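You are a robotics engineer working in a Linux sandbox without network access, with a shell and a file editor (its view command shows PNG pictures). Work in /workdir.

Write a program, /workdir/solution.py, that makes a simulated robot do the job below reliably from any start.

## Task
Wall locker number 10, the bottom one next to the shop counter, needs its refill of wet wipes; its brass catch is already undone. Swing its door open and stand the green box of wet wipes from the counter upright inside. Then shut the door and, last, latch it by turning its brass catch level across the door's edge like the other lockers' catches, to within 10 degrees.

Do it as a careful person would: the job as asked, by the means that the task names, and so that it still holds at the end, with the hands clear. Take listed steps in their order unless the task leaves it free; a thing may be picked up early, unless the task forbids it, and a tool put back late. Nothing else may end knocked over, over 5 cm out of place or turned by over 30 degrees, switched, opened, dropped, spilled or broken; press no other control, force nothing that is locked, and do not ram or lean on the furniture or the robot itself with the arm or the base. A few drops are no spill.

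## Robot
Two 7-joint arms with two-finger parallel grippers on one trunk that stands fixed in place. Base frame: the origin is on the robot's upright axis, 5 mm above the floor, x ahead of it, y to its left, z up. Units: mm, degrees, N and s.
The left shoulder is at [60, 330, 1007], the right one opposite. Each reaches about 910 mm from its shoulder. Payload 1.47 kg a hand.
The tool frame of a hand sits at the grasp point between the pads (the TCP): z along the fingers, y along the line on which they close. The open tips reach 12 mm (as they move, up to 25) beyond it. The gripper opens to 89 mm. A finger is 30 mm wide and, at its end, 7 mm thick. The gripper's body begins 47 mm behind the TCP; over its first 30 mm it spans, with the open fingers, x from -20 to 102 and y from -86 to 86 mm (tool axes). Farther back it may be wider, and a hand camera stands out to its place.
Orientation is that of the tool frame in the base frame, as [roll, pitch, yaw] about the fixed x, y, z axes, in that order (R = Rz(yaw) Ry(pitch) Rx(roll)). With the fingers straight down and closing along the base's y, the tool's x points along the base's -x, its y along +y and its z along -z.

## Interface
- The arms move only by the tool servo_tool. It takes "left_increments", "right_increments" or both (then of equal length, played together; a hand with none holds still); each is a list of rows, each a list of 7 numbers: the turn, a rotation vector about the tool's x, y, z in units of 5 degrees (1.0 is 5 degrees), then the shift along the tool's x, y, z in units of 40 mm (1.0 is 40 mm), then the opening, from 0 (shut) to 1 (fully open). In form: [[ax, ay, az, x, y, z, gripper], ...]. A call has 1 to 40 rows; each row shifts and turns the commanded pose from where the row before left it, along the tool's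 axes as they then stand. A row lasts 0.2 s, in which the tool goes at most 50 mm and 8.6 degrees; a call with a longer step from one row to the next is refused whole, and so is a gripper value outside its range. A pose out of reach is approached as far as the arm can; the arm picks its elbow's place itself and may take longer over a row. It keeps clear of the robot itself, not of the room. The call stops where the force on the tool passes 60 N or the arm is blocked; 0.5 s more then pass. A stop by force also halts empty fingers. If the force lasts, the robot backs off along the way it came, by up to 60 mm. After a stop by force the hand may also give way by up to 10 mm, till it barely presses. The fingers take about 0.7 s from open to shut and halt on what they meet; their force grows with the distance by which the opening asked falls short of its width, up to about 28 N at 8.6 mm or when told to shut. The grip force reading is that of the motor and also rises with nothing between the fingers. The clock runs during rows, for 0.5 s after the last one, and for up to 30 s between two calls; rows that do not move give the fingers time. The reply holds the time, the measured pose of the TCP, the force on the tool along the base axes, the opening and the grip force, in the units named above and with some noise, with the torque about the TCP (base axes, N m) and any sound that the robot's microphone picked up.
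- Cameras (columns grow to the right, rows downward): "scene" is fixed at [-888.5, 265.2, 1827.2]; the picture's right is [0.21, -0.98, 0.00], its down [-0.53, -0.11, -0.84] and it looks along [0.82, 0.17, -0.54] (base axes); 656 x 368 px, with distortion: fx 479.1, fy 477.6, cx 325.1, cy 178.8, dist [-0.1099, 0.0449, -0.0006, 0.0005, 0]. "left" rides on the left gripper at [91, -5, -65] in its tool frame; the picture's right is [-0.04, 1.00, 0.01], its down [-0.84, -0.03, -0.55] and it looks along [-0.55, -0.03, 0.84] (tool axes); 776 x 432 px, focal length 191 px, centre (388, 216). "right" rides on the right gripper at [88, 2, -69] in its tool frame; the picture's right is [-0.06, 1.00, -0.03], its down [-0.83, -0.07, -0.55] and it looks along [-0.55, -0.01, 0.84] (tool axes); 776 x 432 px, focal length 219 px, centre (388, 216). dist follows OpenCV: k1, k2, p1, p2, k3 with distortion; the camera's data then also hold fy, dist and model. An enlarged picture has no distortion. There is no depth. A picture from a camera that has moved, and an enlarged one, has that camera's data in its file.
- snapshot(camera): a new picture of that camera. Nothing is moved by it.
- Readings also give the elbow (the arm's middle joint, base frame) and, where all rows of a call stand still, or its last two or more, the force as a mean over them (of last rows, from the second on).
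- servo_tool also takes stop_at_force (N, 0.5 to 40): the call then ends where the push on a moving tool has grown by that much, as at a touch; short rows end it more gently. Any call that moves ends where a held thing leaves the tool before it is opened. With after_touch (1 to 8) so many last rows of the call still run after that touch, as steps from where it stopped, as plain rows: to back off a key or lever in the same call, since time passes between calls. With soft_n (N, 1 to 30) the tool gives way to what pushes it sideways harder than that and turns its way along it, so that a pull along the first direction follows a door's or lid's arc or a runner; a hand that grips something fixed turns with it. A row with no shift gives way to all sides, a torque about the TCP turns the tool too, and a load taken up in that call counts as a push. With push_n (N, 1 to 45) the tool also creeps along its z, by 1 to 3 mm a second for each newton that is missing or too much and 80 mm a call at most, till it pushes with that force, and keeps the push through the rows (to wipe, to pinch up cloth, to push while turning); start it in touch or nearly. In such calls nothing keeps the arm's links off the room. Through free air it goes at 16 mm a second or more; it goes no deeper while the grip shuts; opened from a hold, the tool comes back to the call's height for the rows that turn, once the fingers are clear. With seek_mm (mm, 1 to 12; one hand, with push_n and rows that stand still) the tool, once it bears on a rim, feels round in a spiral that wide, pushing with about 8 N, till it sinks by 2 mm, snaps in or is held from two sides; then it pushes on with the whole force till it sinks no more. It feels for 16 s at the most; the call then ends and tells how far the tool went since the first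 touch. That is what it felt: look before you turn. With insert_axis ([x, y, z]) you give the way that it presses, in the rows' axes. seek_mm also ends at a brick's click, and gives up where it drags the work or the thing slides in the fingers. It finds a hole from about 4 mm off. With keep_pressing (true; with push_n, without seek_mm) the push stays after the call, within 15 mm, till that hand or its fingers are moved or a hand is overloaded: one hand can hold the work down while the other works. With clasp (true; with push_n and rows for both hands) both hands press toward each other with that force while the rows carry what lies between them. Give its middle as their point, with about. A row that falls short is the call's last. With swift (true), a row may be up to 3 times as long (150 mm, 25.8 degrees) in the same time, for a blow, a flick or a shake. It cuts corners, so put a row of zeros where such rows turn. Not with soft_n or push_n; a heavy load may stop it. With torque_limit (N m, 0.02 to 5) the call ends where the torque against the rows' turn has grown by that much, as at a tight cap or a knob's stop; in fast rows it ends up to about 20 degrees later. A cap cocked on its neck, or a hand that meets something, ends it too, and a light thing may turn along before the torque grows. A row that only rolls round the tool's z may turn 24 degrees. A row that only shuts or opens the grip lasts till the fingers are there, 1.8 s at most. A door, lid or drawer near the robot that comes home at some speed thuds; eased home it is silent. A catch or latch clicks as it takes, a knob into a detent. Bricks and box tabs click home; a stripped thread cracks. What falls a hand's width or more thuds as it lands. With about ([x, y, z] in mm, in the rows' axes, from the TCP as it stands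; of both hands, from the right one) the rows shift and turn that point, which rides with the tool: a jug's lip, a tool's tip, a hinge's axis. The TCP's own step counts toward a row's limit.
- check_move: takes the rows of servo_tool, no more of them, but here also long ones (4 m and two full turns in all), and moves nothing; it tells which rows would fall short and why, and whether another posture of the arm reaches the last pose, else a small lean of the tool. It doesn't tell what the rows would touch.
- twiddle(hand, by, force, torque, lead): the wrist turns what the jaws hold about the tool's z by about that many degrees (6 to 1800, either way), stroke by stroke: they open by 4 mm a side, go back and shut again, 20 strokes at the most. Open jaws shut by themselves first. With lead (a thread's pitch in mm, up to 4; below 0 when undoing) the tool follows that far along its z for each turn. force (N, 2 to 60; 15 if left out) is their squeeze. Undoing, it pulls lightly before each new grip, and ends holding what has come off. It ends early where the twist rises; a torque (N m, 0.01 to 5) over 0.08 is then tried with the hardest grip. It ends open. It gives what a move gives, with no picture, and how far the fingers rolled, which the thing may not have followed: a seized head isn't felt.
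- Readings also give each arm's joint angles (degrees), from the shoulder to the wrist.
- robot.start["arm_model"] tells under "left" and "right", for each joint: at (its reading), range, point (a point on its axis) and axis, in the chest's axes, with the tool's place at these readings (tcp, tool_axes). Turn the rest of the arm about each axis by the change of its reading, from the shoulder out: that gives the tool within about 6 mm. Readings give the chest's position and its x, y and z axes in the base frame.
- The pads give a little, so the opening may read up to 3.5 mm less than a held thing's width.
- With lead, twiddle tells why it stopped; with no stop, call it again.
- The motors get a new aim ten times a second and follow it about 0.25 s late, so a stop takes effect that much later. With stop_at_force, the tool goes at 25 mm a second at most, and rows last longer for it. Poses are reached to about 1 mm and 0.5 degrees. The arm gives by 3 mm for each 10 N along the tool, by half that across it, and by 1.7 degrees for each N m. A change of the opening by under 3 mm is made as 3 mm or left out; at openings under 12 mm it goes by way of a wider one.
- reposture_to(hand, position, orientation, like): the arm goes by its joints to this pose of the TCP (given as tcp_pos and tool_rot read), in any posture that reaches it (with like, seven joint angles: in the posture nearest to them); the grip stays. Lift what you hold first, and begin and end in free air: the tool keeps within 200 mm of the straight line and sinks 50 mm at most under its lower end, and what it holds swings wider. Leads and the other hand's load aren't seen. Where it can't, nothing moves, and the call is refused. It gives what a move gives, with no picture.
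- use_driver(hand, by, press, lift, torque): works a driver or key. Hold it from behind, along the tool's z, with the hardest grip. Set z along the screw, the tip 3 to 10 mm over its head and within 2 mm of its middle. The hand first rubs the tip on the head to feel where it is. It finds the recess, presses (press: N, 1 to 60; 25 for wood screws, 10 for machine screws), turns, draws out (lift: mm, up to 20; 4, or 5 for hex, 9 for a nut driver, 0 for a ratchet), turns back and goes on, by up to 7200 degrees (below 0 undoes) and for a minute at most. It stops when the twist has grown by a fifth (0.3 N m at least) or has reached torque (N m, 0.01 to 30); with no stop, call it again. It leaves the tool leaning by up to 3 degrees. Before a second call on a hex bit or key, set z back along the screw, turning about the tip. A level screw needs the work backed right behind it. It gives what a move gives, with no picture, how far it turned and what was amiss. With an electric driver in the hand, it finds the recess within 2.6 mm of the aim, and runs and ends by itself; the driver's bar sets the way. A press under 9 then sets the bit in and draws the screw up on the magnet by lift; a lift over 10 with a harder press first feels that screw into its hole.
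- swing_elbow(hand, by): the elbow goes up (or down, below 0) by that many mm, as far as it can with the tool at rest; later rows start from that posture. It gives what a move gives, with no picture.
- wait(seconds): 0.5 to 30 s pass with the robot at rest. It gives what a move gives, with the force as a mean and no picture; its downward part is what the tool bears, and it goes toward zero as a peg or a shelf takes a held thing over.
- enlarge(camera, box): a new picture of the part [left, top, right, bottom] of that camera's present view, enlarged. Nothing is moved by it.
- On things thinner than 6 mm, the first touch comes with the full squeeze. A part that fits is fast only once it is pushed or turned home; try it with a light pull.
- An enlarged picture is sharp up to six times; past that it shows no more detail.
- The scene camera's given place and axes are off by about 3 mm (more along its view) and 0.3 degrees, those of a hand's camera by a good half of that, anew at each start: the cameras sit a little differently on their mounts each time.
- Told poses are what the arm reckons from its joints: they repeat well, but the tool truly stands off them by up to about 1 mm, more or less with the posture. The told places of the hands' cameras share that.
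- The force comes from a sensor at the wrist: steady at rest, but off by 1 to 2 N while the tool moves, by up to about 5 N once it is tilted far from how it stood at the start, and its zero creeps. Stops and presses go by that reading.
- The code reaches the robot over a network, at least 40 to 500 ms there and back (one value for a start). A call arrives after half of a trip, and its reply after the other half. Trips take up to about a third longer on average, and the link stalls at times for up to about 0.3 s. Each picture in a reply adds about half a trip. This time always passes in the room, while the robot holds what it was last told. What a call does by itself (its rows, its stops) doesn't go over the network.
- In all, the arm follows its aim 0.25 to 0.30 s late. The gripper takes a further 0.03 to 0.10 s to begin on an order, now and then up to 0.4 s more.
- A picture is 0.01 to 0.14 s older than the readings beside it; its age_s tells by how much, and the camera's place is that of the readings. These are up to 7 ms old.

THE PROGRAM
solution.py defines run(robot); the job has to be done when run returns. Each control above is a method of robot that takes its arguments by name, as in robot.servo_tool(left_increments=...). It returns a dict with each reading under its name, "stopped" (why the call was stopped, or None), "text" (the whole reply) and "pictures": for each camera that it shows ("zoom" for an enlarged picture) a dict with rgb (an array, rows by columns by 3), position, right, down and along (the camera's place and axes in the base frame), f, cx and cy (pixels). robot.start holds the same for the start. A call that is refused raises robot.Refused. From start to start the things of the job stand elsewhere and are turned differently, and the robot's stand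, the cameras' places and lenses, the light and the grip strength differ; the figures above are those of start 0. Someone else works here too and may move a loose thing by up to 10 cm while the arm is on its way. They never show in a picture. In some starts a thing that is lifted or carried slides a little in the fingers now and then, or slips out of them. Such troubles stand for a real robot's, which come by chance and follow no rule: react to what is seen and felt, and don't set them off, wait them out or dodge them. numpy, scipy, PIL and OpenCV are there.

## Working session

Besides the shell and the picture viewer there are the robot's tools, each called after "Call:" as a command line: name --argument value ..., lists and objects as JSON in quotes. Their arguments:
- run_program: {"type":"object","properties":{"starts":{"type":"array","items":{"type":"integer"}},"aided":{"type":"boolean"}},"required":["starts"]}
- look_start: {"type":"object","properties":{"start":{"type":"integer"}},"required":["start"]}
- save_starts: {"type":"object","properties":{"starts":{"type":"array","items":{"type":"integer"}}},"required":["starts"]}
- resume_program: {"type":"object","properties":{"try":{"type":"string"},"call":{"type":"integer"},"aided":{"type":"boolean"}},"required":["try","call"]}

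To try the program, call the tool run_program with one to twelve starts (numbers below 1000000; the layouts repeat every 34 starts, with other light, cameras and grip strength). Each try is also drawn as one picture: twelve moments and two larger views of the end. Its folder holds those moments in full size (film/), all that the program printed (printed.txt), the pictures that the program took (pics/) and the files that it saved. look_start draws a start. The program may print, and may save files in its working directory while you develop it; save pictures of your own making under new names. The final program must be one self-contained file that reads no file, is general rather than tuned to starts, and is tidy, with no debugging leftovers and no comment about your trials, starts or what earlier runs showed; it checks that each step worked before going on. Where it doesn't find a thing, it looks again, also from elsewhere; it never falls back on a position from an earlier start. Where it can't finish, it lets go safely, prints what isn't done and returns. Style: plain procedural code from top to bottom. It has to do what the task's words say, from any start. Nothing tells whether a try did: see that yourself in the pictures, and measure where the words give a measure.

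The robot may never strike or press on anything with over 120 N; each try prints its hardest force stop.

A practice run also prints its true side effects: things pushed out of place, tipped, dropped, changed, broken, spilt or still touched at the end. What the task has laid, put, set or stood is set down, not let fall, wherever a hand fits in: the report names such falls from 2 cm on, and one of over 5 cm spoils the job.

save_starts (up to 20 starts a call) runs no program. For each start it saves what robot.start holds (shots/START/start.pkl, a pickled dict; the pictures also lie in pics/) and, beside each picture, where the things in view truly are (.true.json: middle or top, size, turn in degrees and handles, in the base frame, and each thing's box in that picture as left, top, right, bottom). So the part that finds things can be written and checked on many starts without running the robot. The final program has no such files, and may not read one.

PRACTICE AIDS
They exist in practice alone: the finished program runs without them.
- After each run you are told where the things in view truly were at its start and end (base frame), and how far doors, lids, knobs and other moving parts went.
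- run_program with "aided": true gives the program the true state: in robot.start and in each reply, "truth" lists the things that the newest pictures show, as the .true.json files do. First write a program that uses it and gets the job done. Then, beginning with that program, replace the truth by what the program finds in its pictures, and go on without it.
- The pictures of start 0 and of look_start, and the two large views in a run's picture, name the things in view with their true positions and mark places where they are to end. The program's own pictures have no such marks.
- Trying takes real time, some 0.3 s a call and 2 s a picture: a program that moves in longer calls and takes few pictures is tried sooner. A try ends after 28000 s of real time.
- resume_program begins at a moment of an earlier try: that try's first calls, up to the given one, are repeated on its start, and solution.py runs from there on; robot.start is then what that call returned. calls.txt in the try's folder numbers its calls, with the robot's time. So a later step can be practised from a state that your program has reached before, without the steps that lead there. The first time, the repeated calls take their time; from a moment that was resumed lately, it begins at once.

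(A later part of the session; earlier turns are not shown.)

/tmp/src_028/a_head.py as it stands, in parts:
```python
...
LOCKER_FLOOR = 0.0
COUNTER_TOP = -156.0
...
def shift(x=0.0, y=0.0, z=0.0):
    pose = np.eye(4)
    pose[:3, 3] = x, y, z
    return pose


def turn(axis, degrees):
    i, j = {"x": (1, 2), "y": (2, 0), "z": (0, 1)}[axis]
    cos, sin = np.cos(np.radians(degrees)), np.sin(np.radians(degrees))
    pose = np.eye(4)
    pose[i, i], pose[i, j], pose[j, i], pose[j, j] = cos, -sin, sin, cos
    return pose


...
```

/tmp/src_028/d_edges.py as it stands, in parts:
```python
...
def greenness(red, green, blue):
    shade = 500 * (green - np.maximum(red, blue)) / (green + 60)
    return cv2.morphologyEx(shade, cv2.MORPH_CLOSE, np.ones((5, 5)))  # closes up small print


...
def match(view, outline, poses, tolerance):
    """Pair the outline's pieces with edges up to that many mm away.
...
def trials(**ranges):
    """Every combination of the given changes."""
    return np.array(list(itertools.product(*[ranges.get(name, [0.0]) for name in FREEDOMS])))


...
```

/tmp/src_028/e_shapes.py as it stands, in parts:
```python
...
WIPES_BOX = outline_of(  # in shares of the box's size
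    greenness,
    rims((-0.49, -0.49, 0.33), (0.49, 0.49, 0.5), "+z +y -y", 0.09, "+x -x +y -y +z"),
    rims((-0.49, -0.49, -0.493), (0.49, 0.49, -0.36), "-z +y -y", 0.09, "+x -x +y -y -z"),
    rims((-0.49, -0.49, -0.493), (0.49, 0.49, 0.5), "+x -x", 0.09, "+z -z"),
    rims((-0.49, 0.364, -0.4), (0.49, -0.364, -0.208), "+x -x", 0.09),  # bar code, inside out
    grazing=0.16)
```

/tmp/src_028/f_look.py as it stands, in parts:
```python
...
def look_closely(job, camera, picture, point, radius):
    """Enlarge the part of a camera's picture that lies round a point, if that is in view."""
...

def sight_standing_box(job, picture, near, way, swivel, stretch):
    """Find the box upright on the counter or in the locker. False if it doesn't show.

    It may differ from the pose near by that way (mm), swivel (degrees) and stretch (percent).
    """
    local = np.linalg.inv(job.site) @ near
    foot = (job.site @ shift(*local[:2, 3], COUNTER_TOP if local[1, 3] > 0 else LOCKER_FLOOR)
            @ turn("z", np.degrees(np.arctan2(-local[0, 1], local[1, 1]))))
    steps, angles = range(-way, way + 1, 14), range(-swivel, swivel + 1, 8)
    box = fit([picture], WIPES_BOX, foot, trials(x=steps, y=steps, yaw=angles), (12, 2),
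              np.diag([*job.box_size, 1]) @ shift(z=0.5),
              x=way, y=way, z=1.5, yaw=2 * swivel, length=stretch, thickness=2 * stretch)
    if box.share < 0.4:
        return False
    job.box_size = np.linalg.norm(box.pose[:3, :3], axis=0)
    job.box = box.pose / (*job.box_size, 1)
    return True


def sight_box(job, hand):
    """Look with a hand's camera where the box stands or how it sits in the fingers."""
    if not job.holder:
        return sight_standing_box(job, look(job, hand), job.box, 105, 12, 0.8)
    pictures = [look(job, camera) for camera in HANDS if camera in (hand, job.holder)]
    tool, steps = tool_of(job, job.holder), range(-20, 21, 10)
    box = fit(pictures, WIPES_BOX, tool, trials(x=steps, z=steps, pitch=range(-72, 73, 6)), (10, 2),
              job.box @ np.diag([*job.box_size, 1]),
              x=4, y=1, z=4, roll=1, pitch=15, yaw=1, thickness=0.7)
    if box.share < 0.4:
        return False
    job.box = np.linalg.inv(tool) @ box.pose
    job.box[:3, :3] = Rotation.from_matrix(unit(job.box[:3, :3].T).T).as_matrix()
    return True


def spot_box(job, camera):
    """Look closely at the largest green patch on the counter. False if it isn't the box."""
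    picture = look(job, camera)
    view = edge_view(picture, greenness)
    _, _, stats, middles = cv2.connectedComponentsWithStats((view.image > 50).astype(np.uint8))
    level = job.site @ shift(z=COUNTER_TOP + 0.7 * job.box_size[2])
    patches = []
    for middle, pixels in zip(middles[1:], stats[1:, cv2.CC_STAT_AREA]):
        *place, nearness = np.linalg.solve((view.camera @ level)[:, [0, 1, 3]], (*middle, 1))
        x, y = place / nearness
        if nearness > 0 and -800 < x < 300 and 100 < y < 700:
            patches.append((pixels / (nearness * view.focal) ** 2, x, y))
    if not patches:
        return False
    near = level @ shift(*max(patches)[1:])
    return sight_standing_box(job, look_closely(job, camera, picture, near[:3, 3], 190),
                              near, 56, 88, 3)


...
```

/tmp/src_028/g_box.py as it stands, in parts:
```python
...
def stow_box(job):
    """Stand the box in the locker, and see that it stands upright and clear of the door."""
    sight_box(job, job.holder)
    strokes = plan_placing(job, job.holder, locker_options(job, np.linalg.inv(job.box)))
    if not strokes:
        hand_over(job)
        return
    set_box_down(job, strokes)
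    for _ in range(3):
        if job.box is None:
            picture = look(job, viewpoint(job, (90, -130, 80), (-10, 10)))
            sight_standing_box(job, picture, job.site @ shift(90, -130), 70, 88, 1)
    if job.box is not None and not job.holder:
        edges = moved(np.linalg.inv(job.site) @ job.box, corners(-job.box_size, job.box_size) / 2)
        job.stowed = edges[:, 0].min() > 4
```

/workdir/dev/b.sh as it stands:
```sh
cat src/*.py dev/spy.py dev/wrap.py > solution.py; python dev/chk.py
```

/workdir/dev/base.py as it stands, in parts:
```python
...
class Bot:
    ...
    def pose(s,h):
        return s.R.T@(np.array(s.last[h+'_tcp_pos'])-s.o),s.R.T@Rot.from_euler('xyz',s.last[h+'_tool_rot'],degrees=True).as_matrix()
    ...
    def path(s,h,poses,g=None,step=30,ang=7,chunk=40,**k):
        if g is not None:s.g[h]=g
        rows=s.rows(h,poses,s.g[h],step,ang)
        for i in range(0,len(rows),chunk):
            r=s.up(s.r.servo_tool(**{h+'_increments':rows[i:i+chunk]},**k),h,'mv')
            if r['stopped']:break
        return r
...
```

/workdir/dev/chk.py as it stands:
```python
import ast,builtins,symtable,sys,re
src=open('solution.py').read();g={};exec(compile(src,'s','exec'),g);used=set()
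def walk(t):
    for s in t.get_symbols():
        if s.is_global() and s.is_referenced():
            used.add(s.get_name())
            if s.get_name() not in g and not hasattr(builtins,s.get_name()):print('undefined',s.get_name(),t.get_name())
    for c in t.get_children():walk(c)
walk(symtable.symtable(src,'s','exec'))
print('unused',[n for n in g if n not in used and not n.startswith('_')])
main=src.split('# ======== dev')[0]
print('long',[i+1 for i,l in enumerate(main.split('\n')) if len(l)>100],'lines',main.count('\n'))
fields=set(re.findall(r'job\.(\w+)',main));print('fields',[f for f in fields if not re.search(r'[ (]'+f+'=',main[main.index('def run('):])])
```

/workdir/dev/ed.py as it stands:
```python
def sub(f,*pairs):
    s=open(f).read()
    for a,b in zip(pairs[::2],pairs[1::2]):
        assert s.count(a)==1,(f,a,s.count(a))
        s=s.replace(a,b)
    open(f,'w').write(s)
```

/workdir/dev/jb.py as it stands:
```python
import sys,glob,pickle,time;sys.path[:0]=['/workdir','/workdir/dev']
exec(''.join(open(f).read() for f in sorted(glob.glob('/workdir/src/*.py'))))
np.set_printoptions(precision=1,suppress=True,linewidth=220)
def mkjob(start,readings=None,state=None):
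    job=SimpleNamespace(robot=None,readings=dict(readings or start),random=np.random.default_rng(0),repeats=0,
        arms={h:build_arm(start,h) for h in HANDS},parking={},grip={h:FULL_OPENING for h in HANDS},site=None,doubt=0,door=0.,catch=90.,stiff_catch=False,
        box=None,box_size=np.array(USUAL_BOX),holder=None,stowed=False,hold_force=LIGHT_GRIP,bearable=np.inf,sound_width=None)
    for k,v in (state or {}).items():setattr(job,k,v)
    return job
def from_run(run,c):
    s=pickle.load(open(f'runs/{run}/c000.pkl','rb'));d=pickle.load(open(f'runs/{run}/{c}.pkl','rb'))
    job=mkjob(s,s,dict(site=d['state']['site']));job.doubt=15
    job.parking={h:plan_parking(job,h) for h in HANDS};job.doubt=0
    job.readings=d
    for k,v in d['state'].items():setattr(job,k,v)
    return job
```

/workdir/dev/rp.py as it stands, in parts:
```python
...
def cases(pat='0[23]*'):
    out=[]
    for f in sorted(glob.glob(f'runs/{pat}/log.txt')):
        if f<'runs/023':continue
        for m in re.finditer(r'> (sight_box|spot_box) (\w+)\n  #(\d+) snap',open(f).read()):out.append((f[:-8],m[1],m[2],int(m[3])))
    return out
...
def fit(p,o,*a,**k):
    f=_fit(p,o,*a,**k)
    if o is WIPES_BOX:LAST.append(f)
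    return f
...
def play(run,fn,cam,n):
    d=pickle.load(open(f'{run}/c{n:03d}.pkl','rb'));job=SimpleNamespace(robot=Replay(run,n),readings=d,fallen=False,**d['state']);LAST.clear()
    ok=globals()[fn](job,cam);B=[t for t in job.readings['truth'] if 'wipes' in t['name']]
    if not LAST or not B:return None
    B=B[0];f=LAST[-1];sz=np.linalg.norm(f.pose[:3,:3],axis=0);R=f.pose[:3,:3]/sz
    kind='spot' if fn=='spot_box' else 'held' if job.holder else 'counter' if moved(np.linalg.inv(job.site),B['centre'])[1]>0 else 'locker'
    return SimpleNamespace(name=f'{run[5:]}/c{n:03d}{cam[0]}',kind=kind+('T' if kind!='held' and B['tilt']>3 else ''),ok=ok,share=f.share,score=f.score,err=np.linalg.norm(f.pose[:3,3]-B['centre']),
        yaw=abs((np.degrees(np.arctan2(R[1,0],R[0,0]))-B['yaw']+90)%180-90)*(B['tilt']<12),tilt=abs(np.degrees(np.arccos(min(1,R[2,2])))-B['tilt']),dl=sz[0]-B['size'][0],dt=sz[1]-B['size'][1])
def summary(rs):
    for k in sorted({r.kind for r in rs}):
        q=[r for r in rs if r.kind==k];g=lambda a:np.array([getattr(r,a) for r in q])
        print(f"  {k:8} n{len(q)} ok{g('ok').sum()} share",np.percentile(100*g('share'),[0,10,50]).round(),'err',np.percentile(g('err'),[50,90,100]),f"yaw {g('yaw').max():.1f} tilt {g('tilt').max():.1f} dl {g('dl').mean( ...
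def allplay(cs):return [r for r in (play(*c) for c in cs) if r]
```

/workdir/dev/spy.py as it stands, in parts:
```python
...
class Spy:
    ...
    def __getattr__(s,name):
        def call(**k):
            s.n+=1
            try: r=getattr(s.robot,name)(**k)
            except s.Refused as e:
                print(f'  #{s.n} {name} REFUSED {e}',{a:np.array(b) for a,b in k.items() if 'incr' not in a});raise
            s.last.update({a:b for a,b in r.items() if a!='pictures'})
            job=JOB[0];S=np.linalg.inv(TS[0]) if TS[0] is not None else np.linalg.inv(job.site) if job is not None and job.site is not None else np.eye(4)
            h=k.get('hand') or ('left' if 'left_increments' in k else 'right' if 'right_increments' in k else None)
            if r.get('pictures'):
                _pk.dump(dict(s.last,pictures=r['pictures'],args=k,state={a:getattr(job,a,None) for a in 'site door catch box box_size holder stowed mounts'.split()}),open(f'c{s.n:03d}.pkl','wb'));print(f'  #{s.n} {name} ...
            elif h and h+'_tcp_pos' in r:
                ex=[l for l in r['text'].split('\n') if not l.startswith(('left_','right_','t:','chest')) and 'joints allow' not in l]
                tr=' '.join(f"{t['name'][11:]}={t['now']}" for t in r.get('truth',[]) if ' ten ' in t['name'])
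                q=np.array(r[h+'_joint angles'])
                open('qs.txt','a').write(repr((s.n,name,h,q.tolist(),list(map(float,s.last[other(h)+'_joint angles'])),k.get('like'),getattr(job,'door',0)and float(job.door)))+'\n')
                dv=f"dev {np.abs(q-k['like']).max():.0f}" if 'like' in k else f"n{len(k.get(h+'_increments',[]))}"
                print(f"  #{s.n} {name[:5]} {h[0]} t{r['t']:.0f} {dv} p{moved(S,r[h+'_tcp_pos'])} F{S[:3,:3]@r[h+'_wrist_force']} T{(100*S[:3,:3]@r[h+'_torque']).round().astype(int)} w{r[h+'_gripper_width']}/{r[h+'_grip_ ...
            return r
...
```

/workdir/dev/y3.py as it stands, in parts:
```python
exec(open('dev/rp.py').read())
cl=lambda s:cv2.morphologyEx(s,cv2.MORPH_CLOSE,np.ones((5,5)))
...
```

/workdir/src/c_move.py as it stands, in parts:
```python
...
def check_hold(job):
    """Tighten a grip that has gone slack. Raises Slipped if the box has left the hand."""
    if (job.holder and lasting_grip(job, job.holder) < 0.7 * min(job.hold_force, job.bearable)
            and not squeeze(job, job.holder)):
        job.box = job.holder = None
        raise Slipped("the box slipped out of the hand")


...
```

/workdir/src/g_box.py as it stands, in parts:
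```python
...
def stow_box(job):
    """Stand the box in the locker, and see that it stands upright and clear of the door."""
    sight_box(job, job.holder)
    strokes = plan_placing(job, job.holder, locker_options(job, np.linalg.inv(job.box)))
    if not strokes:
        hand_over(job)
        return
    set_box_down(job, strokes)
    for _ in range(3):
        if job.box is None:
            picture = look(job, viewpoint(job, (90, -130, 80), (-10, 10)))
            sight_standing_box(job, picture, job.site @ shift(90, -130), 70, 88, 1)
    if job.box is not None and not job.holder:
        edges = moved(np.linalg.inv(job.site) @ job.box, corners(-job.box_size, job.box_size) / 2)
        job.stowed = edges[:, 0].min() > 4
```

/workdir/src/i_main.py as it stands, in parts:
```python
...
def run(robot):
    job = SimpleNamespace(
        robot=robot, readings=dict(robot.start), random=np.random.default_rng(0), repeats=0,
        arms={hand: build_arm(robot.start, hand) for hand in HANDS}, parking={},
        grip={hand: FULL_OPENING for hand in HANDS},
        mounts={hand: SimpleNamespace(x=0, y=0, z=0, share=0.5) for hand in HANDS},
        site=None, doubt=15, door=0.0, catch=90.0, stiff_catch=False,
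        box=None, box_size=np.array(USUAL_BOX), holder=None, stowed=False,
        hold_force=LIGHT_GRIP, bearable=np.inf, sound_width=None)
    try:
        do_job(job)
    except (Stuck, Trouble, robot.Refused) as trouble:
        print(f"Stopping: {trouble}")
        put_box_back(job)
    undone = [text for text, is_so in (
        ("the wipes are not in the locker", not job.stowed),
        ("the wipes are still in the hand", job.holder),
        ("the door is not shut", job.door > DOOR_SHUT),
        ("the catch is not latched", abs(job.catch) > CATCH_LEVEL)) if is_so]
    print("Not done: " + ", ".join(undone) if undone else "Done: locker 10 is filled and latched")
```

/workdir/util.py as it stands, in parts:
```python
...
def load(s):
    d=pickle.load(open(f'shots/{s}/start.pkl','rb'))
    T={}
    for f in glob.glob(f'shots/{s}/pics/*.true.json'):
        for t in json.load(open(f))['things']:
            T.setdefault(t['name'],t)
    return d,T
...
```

```bash
cd /workdir && export OMP_NUM_THREADS=1 OPENBLAS_NUM_THREADS=1 && python - <<'EOF'
import sys;sys.path.insert(0,'dev')
from ed import sub
sub('src/d_edges.py','    shade = 500 * (green - np.maximum(red, blue)) / (green + 60)','    shade = 30 + 500 * (green - np.maximum(0.7 * red + 0.3 * blue, blue)) / (green + 60)')
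s=open('src/f_look.py').read()
a=s.index('def sight_standing_box');b=s.index('def sight_box')
s=s[:a]+'''def sight_loose_box(job, picture, near, way, swivel, stretch):
    """Find the box on the counter or in the locker. False if it doesn't show.

    It may differ from the pose near by that way (mm), swivel (degrees) and stretch (percent).
    It stands upright, unless it has fallen: then it may lean, or lie on any face.
    """
    size = np.diag([*job.box_size, 1])
    if job.fallen:
        frame, spreads = shift(*near[:3, 3]), dict(z=15, roll=15, pitch=15)
        shapes = [np.linalg.inv(frame) @ near @ tumble @ size for tumble in TUMBLES]
    else:
        local = np.linalg.inv(job.site) @ near
        frame = (job.site @ shift(*local[:2, 3], COUNTER_TOP if local[1, 3] > 0 else LOCKER_FLOOR)
                 @ turn("z", np.degrees(np.arctan2(-local[0, 1], local[1, 1]))))
        shapes, spreads = [size @ shift(z=0.5)], dict(z=1.5, length=stretch, thickness=2 * stretch)
    steps, angles = range(-way, way + 1, 14), range(-swivel, swivel + 1, 8)
    box = max((fit([picture], WIPES_BOX, frame, trials(x=steps, y=steps, yaw=angles), (12, 2),
                   shape, x=way, y=way, yaw=2 * swivel, **spreads) for shape in shapes),
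              key=lambda found: found.score)
    if box.share < 0.4:
        return False
    job.box_size = np.linalg.norm(box.pose[:3, :3], axis=0)
    job.box = box.pose / (*job.box_size, 1)
    return True


'''+s[b:]
s=s.replace('sight_standing_box(job, look_closely(job, camera, picture, near[:3, 3], 190),\n                              near','sight_standing_box(job, look_closely(job, camera, picture, near[:3, 3], 190),\n                           near').replace('sight_standing_box','sight_loose_box').replace('(view.image > 50)','(view.image > 90)')
s=s.replace('near = level @ shift(*max(patches)[1:])','near = job.site @ shift(*max(patches)[1:], COUNTER_TOP + job.box_size[2] / 2)')
open('src/f_look.py','w').write(s)
sub('src/g_box.py','sight_standing_box(job, picture, job.site @ shift(90, -130), 70, 88, 1)','sight_loose_box(job, picture, job.site @ shift(90, -130, 60), 70, 88, 1)')
sub('src/e_shapes.py','    grazing=0.16)\n','''    grazing=0.16)
TUMBLES = [turn("x", roll) @ turn("y", pitch)  # one for each face that the box can lie on
           for roll, pitch in ((0, 0), (0, 90), (0, 180), (0, 270), (90, 0), (270, 0))]
''')
sub('src/c_move.py','''        job.box = job.holder = None
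''','''        job.box, job.holder, job.fallen = None, None, True
''')
sub('src/i_main.py','holder=None, stowed=False,','holder=None, fallen=False, stowed=False,')
sub('dev/spy.py',"stowed mounts'","stowed mounts fallen'")
sub('dev/rp.py',"fallen=False,**d['state'])","**{'fallen':FALLEN[0],**d['state']})","LAST=[]","LAST=[];FALLEN=[False]")
EOF
cat > dev/y4.py <<'EOF'
exec(open('dev/rp.py').read())
cs=cases();t=time.time();summary(allplay(cs));print(time.time()-t)
FALLEN[0]=True
cs=[c for c in cases('030*') if not pickle.load(open(f'{c[0]}/c{c[3]:03d}.pkl','rb'))['state']['holder']]
t=time.time();summary(allplay(cs));print((time.time()-t)/len(cs))
EOF
python dev/y4.py
```

```text
  counter  n55 ok55 share [61. 74. 85.] err [1.3 2.4 4.7] yaw 1.0 tilt 0.0 dl 0.8+-0.8 dt 0.1+-0.6 027_start213/c017r 023_start104/c020l
  counterT n6 ok4 share [24. 26. 42.] err [15.7 31.1 42.4] yaw 3.4 tilt 10.0 dl -3.6+-2.6 dt -2.2+-0.8 030_start232/c078l 030_start232/c061l
  held     n235 ok235 share [64. 77. 88.] err [1.3 2.3 3.5] yaw 1.6 tilt 1.5 dl 0.7+-0.8 dt -1.0+-1.4 023_start104/c045r 023_start115/c117l
  locker   n27 ok27 share [68. 70. 79.] err [2.9 5.6 9. ] yaw 2.7 tilt 0.0 dl 0.0+-0.7 dt -0.3+-1.2 024_start124/c126l 023_start104/c127l
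  spot     n30 ok29 share [40. 54. 69.] err [ 6.4  9.9 13.8] yaw 0.8 tilt 0.0 dl 0.8+-1.6 dt 0.7+-0.7 030_start232/c013s 024_start119/c007s
  spotT    n7 ok5 share [35. 37. 52.] err [12.5 12.8 12.8] yaw 2.4 tilt 10.0 dl -4.5+-0.5 dt 3.4+-0.4 030_start232/c051s 030_start232/c055s
151.08094215393066
  counter  n13 ok13 share [21. 23. 27.] err [ 35.8  90.8 101.6] yaw 12.0 tilt 107.8 dl 0.7+-0.4 dt 0.1+-0.6 030_start210/c020r 030_start229/c019l
  counterT n6 ok6 share [26. 28. 30.] err [ 31.   82.4 103.4] yaw 1.8 tilt 81.8 dl -4.3+-1.5 dt -2.5+-0.4 030_start232/c078l 030_start232/c078l
  locker   n6 ok6 share [32. 33. 35.] err [105.2 131.6 142.7] yaw 22.9 tilt 91.1 dl 0.6+-0.3 dt -2.0+-1.5 030_start234/c098r 030_start229/c116r
  spot     n9 ok9 share [22. 24. 26.] err [32.7 65.5 79.3] yaw 89.8 tilt 110.7 dl -1.1+-4.4 dt -1.6+-3.1 030_start210/c011s 030_start234/c006s
  spotT    n7 ok6 share [17. 18. 23.] err [21.6 53.  53.8] yaw 88.6 tilt 83.6 dl -4.5+-1.5 dt -2.5+-0.5 030_start232/c063s 030_start232/c069s
2.8660166496183814
```

```bash
cd /workdir && export OMP_NUM_THREADS=1 OPENBLAS_NUM_THREADS=1 && python - <<'EOF'
import sys;sys.path.insert(0,'dev')
from ed import sub
sub('dev/rp.py',"f=LAST[-1]","f=max(LAST,key=lambda f:f.score)","    ok=globals()","    if job.fallen:job.box_size=np.array([t for t in d['truth'] if 'wipes' in t['name']][0]['size'])+(.7,0,.7)\n    ok=globals()")
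sub('dev/y4.py',"cs=cases();t=time.time();summary(allplay(cs));print(time.time()-t)\n","")
EOF
cat >> dev/y4.py <<'EOF'
for r in allplay(cs):
    if r.tilt>3 or r.err>6:print(r.name,r.kind,np.array([100*r.share,r.err,r.tilt]))
EOF
python dev/y4.py
```

```text
  counter  n13 ok13 share [73. 75. 83.] err [1.3 2.3 3.5] yaw 0.6 tilt 179.2 dl 0.7+-0.0 dt -0.0+-0.0 030_start229/c014l 030_start229/c014l
  counterT n6 ok6 share [84. 86. 89.] err [1.7 2.1 2.1] yaw 0.6 tilt 160.0 dl 0.7+-0.0 dt 0.0+-0.0 030_start232/c061l 030_start232/c049l
  locker   n6 ok6 share [76. 77. 85.] err [2.4 2.7 2.8] yaw 1.0 tilt 3.1 dl 0.7+-0.0 dt -0.0+-0.0 030_start229/c116r 030_start210/c133r
  spot     n9 ok9 share [41. 51. 66.] err [ 9.8 19.5 28. ] yaw 1.1 tilt 179.8 dl 0.7+-0.0 dt -0.0+-0.0 030_start232/c013s 030_start229/c009s
  spotT    n7 ok6 share [36. 49. 66.] err [16.4 21.1 27.4] yaw 1.2 tilt 4.2 dl 0.7+-0.0 dt -0.0+-0.0 030_start232/c051s 030_start232/c051s
2.827510124299584
030_start204/c010s spot [65.9 15.6  0.7]
030_start210/c011s spot [56.9  9.8  0.2]
030_start210/c133r locker [87.9  2.8  3.1]
030_start224/c007s spot [ 66.3   8.8 178.1]
030_start224/c013r counter [ 89.4   1.3 179.2]
030_start224/c120r locker [89.   2.6  3. ]
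030_start229/c009s spot [54.  28.   3.9]
030_start229/c016s spot [87.2 16.7  4.4]
030_start232/c008s spot [ 65.1  17.4 174.6]
030_start232/c013s spot [ 40.7   9.5 179.8]
030_start232/c021l counter [ 88.    0.4 179.2]
030_start232/c023l counter [ 90.    1.  179.2]
030_start232/c043s spotT [65.8 16.3  3. ]
030_start232/c051s spotT [36.4 27.4  4.2]
030_start232/c055s spotT [65.5 16.4  2.9]
030_start232/c063s spotT [57.  15.8  1.8]
030_start232/c069s spotT [66.5 16.5  3. ]
030_start232/c080s spotT [58.5 12.2  2.7]
030_start232/c089s spotT [66.8 16.9  2.8]
030_start232/c095l counterT [ 88.2   0.3 160. ]
```

```bash
cd /workdir && export OMP_NUM_THREADS=1 OPENBLAS_NUM_THREADS=1 && python - <<'EOF'
import sys;sys.path.insert(0,'dev')
from ed import sub
sub('src/f_look.py','''    box = max((fit([picture], WIPES_BOX, frame, trials(x=steps, y=steps, yaw=angles), (12, 2),
                   shape, x=way, y=way, yaw=2 * swivel, **spreads) for shape in shapes),
              key=lambda found: found.score)
''','''    fits = [fit([picture], WIPES_BOX, frame, trials(x=steps, y=steps, yaw=angles), (12, 2), shape,
                x=way, y=way, yaw=2 * swivel, **spreads) for shape in shapes]
    fits[0].score *= 1.25  # where two faces look alike, it has most likely not turned over
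    box = max(fits, key=lambda found: found.score)
''')
sub('src/g_box.py','job.stowed = edges[:, 0].min() > 4','job.stowed = edges[:, 0].min() > 4 and job.box[2, 2] > 0.98')
EOF
python dev/y4.py | head -5 | cut -c1-110
cat > dev/sl.py <<'EOF'
import re,glob,sys,numpy as np
for f in sorted(glob.glob('runs/0*/log.txt')):
    if f<'runs/'+sys.argv[1]:continue
    o=[]
    for l in open(f):
        m=re.match(r'  #(\d+)',l)
        if m:n=m[1]
        m=re.match(r'  = WIPES_BOX .*?\[(.*?)\]',l)
        if m:
            v=[float(x) for x in m[1].split()]
            if len(v)==7 and (np.hypot(v[0],v[2])>3.5 or abs(v[4])>4):o.append(f'#{n} {v[0]},{v[2]},p{v[4]}')
    if o:print(f[5:-8],*o)
EOF
python dev/sl.py 023
```

```text
  counter  n13 ok13 share [73. 75. 83.] err [1.5 2.3 3.5] yaw 0.6 tilt 1.9 dl 0.7+-0.0 dt -0.0+-0.0 030_start2
  counterT n6 ok6 share [84. 86. 89.] err [1.7 2.1 2.1] yaw 0.6 tilt 1.3 dl 0.7+-0.0 dt 0.0+-0.0 030_start232/
  locker   n6 ok6 share [76. 77. 85.] err [2.4 2.7 2.8] yaw 1.0 tilt 3.1 dl 0.7+-0.0 dt -0.0+-0.0 030_start229
  spot     n9 ok8 share [40. 41. 61.] err [ 8.4 19.  28. ] yaw 1.1 tilt 4.4 dl 0.7+-0.0 dt -0.0+-0.0 030_start
  spotT    n7 ok6 share [36. 49. 66.] err [16.4 21.1 27.4] yaw 1.2 tilt 4.2 dl 0.7+-0.0 dt -0.0+-0.0 030_start
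023_start115 #115 3.6,3.4,p5.7 #117 4.7,0.4,p6.9
023_start116 #32 -1.6,4.4,p0.1 #80 1.8,7.0,p-2.4 #95 0.2,7.0,p-2.5
024_start124 #41 6.2,12.2,p-2.5
024_start126 #45 5.2,8.0,p1.2 #98 -2.8,0.6,p-4.1
026_start170 #48 3.6,0.0,p-2.7 #111 1.2,8.7,p5.0 #140 2.8,3.4,p2.6
027_start176 #50 2.6,12.4,p-1.4 #125 8.4,12.5,p1.9
027_start178 #38 1.6,3.9,p0.3
027_start180 #105 -1.5,1.1,p4.3
027_start182 #119 1.0,5.4,p-0.6
030_start204 #52 -1.2,9.0,p0.6 #113 2.4,3.7,p3.5
030_start210 #86 -2.1,6.2,p1.3
030_start229 #95 -4.9,1.4,p21.3
030_start232 #133 -8.5,8.8,p-2.3
030_start234 #81 0.6,4.7,p2.8 #91 3.6,4.6,p5.7Exception ignored on flushing sys.stdout:
BrokenPipeError: [Errno 32] Broken pipe
```

```bash
cd /workdir && export OMP_NUM_THREADS=1 OPENBLAS_NUM_THREADS=1 && sh dev/b.sh
```

```text
undefined y top
undefined place top
undefined roll top
undefined pitch top
unused []
long [] lines 1498
fields []
```

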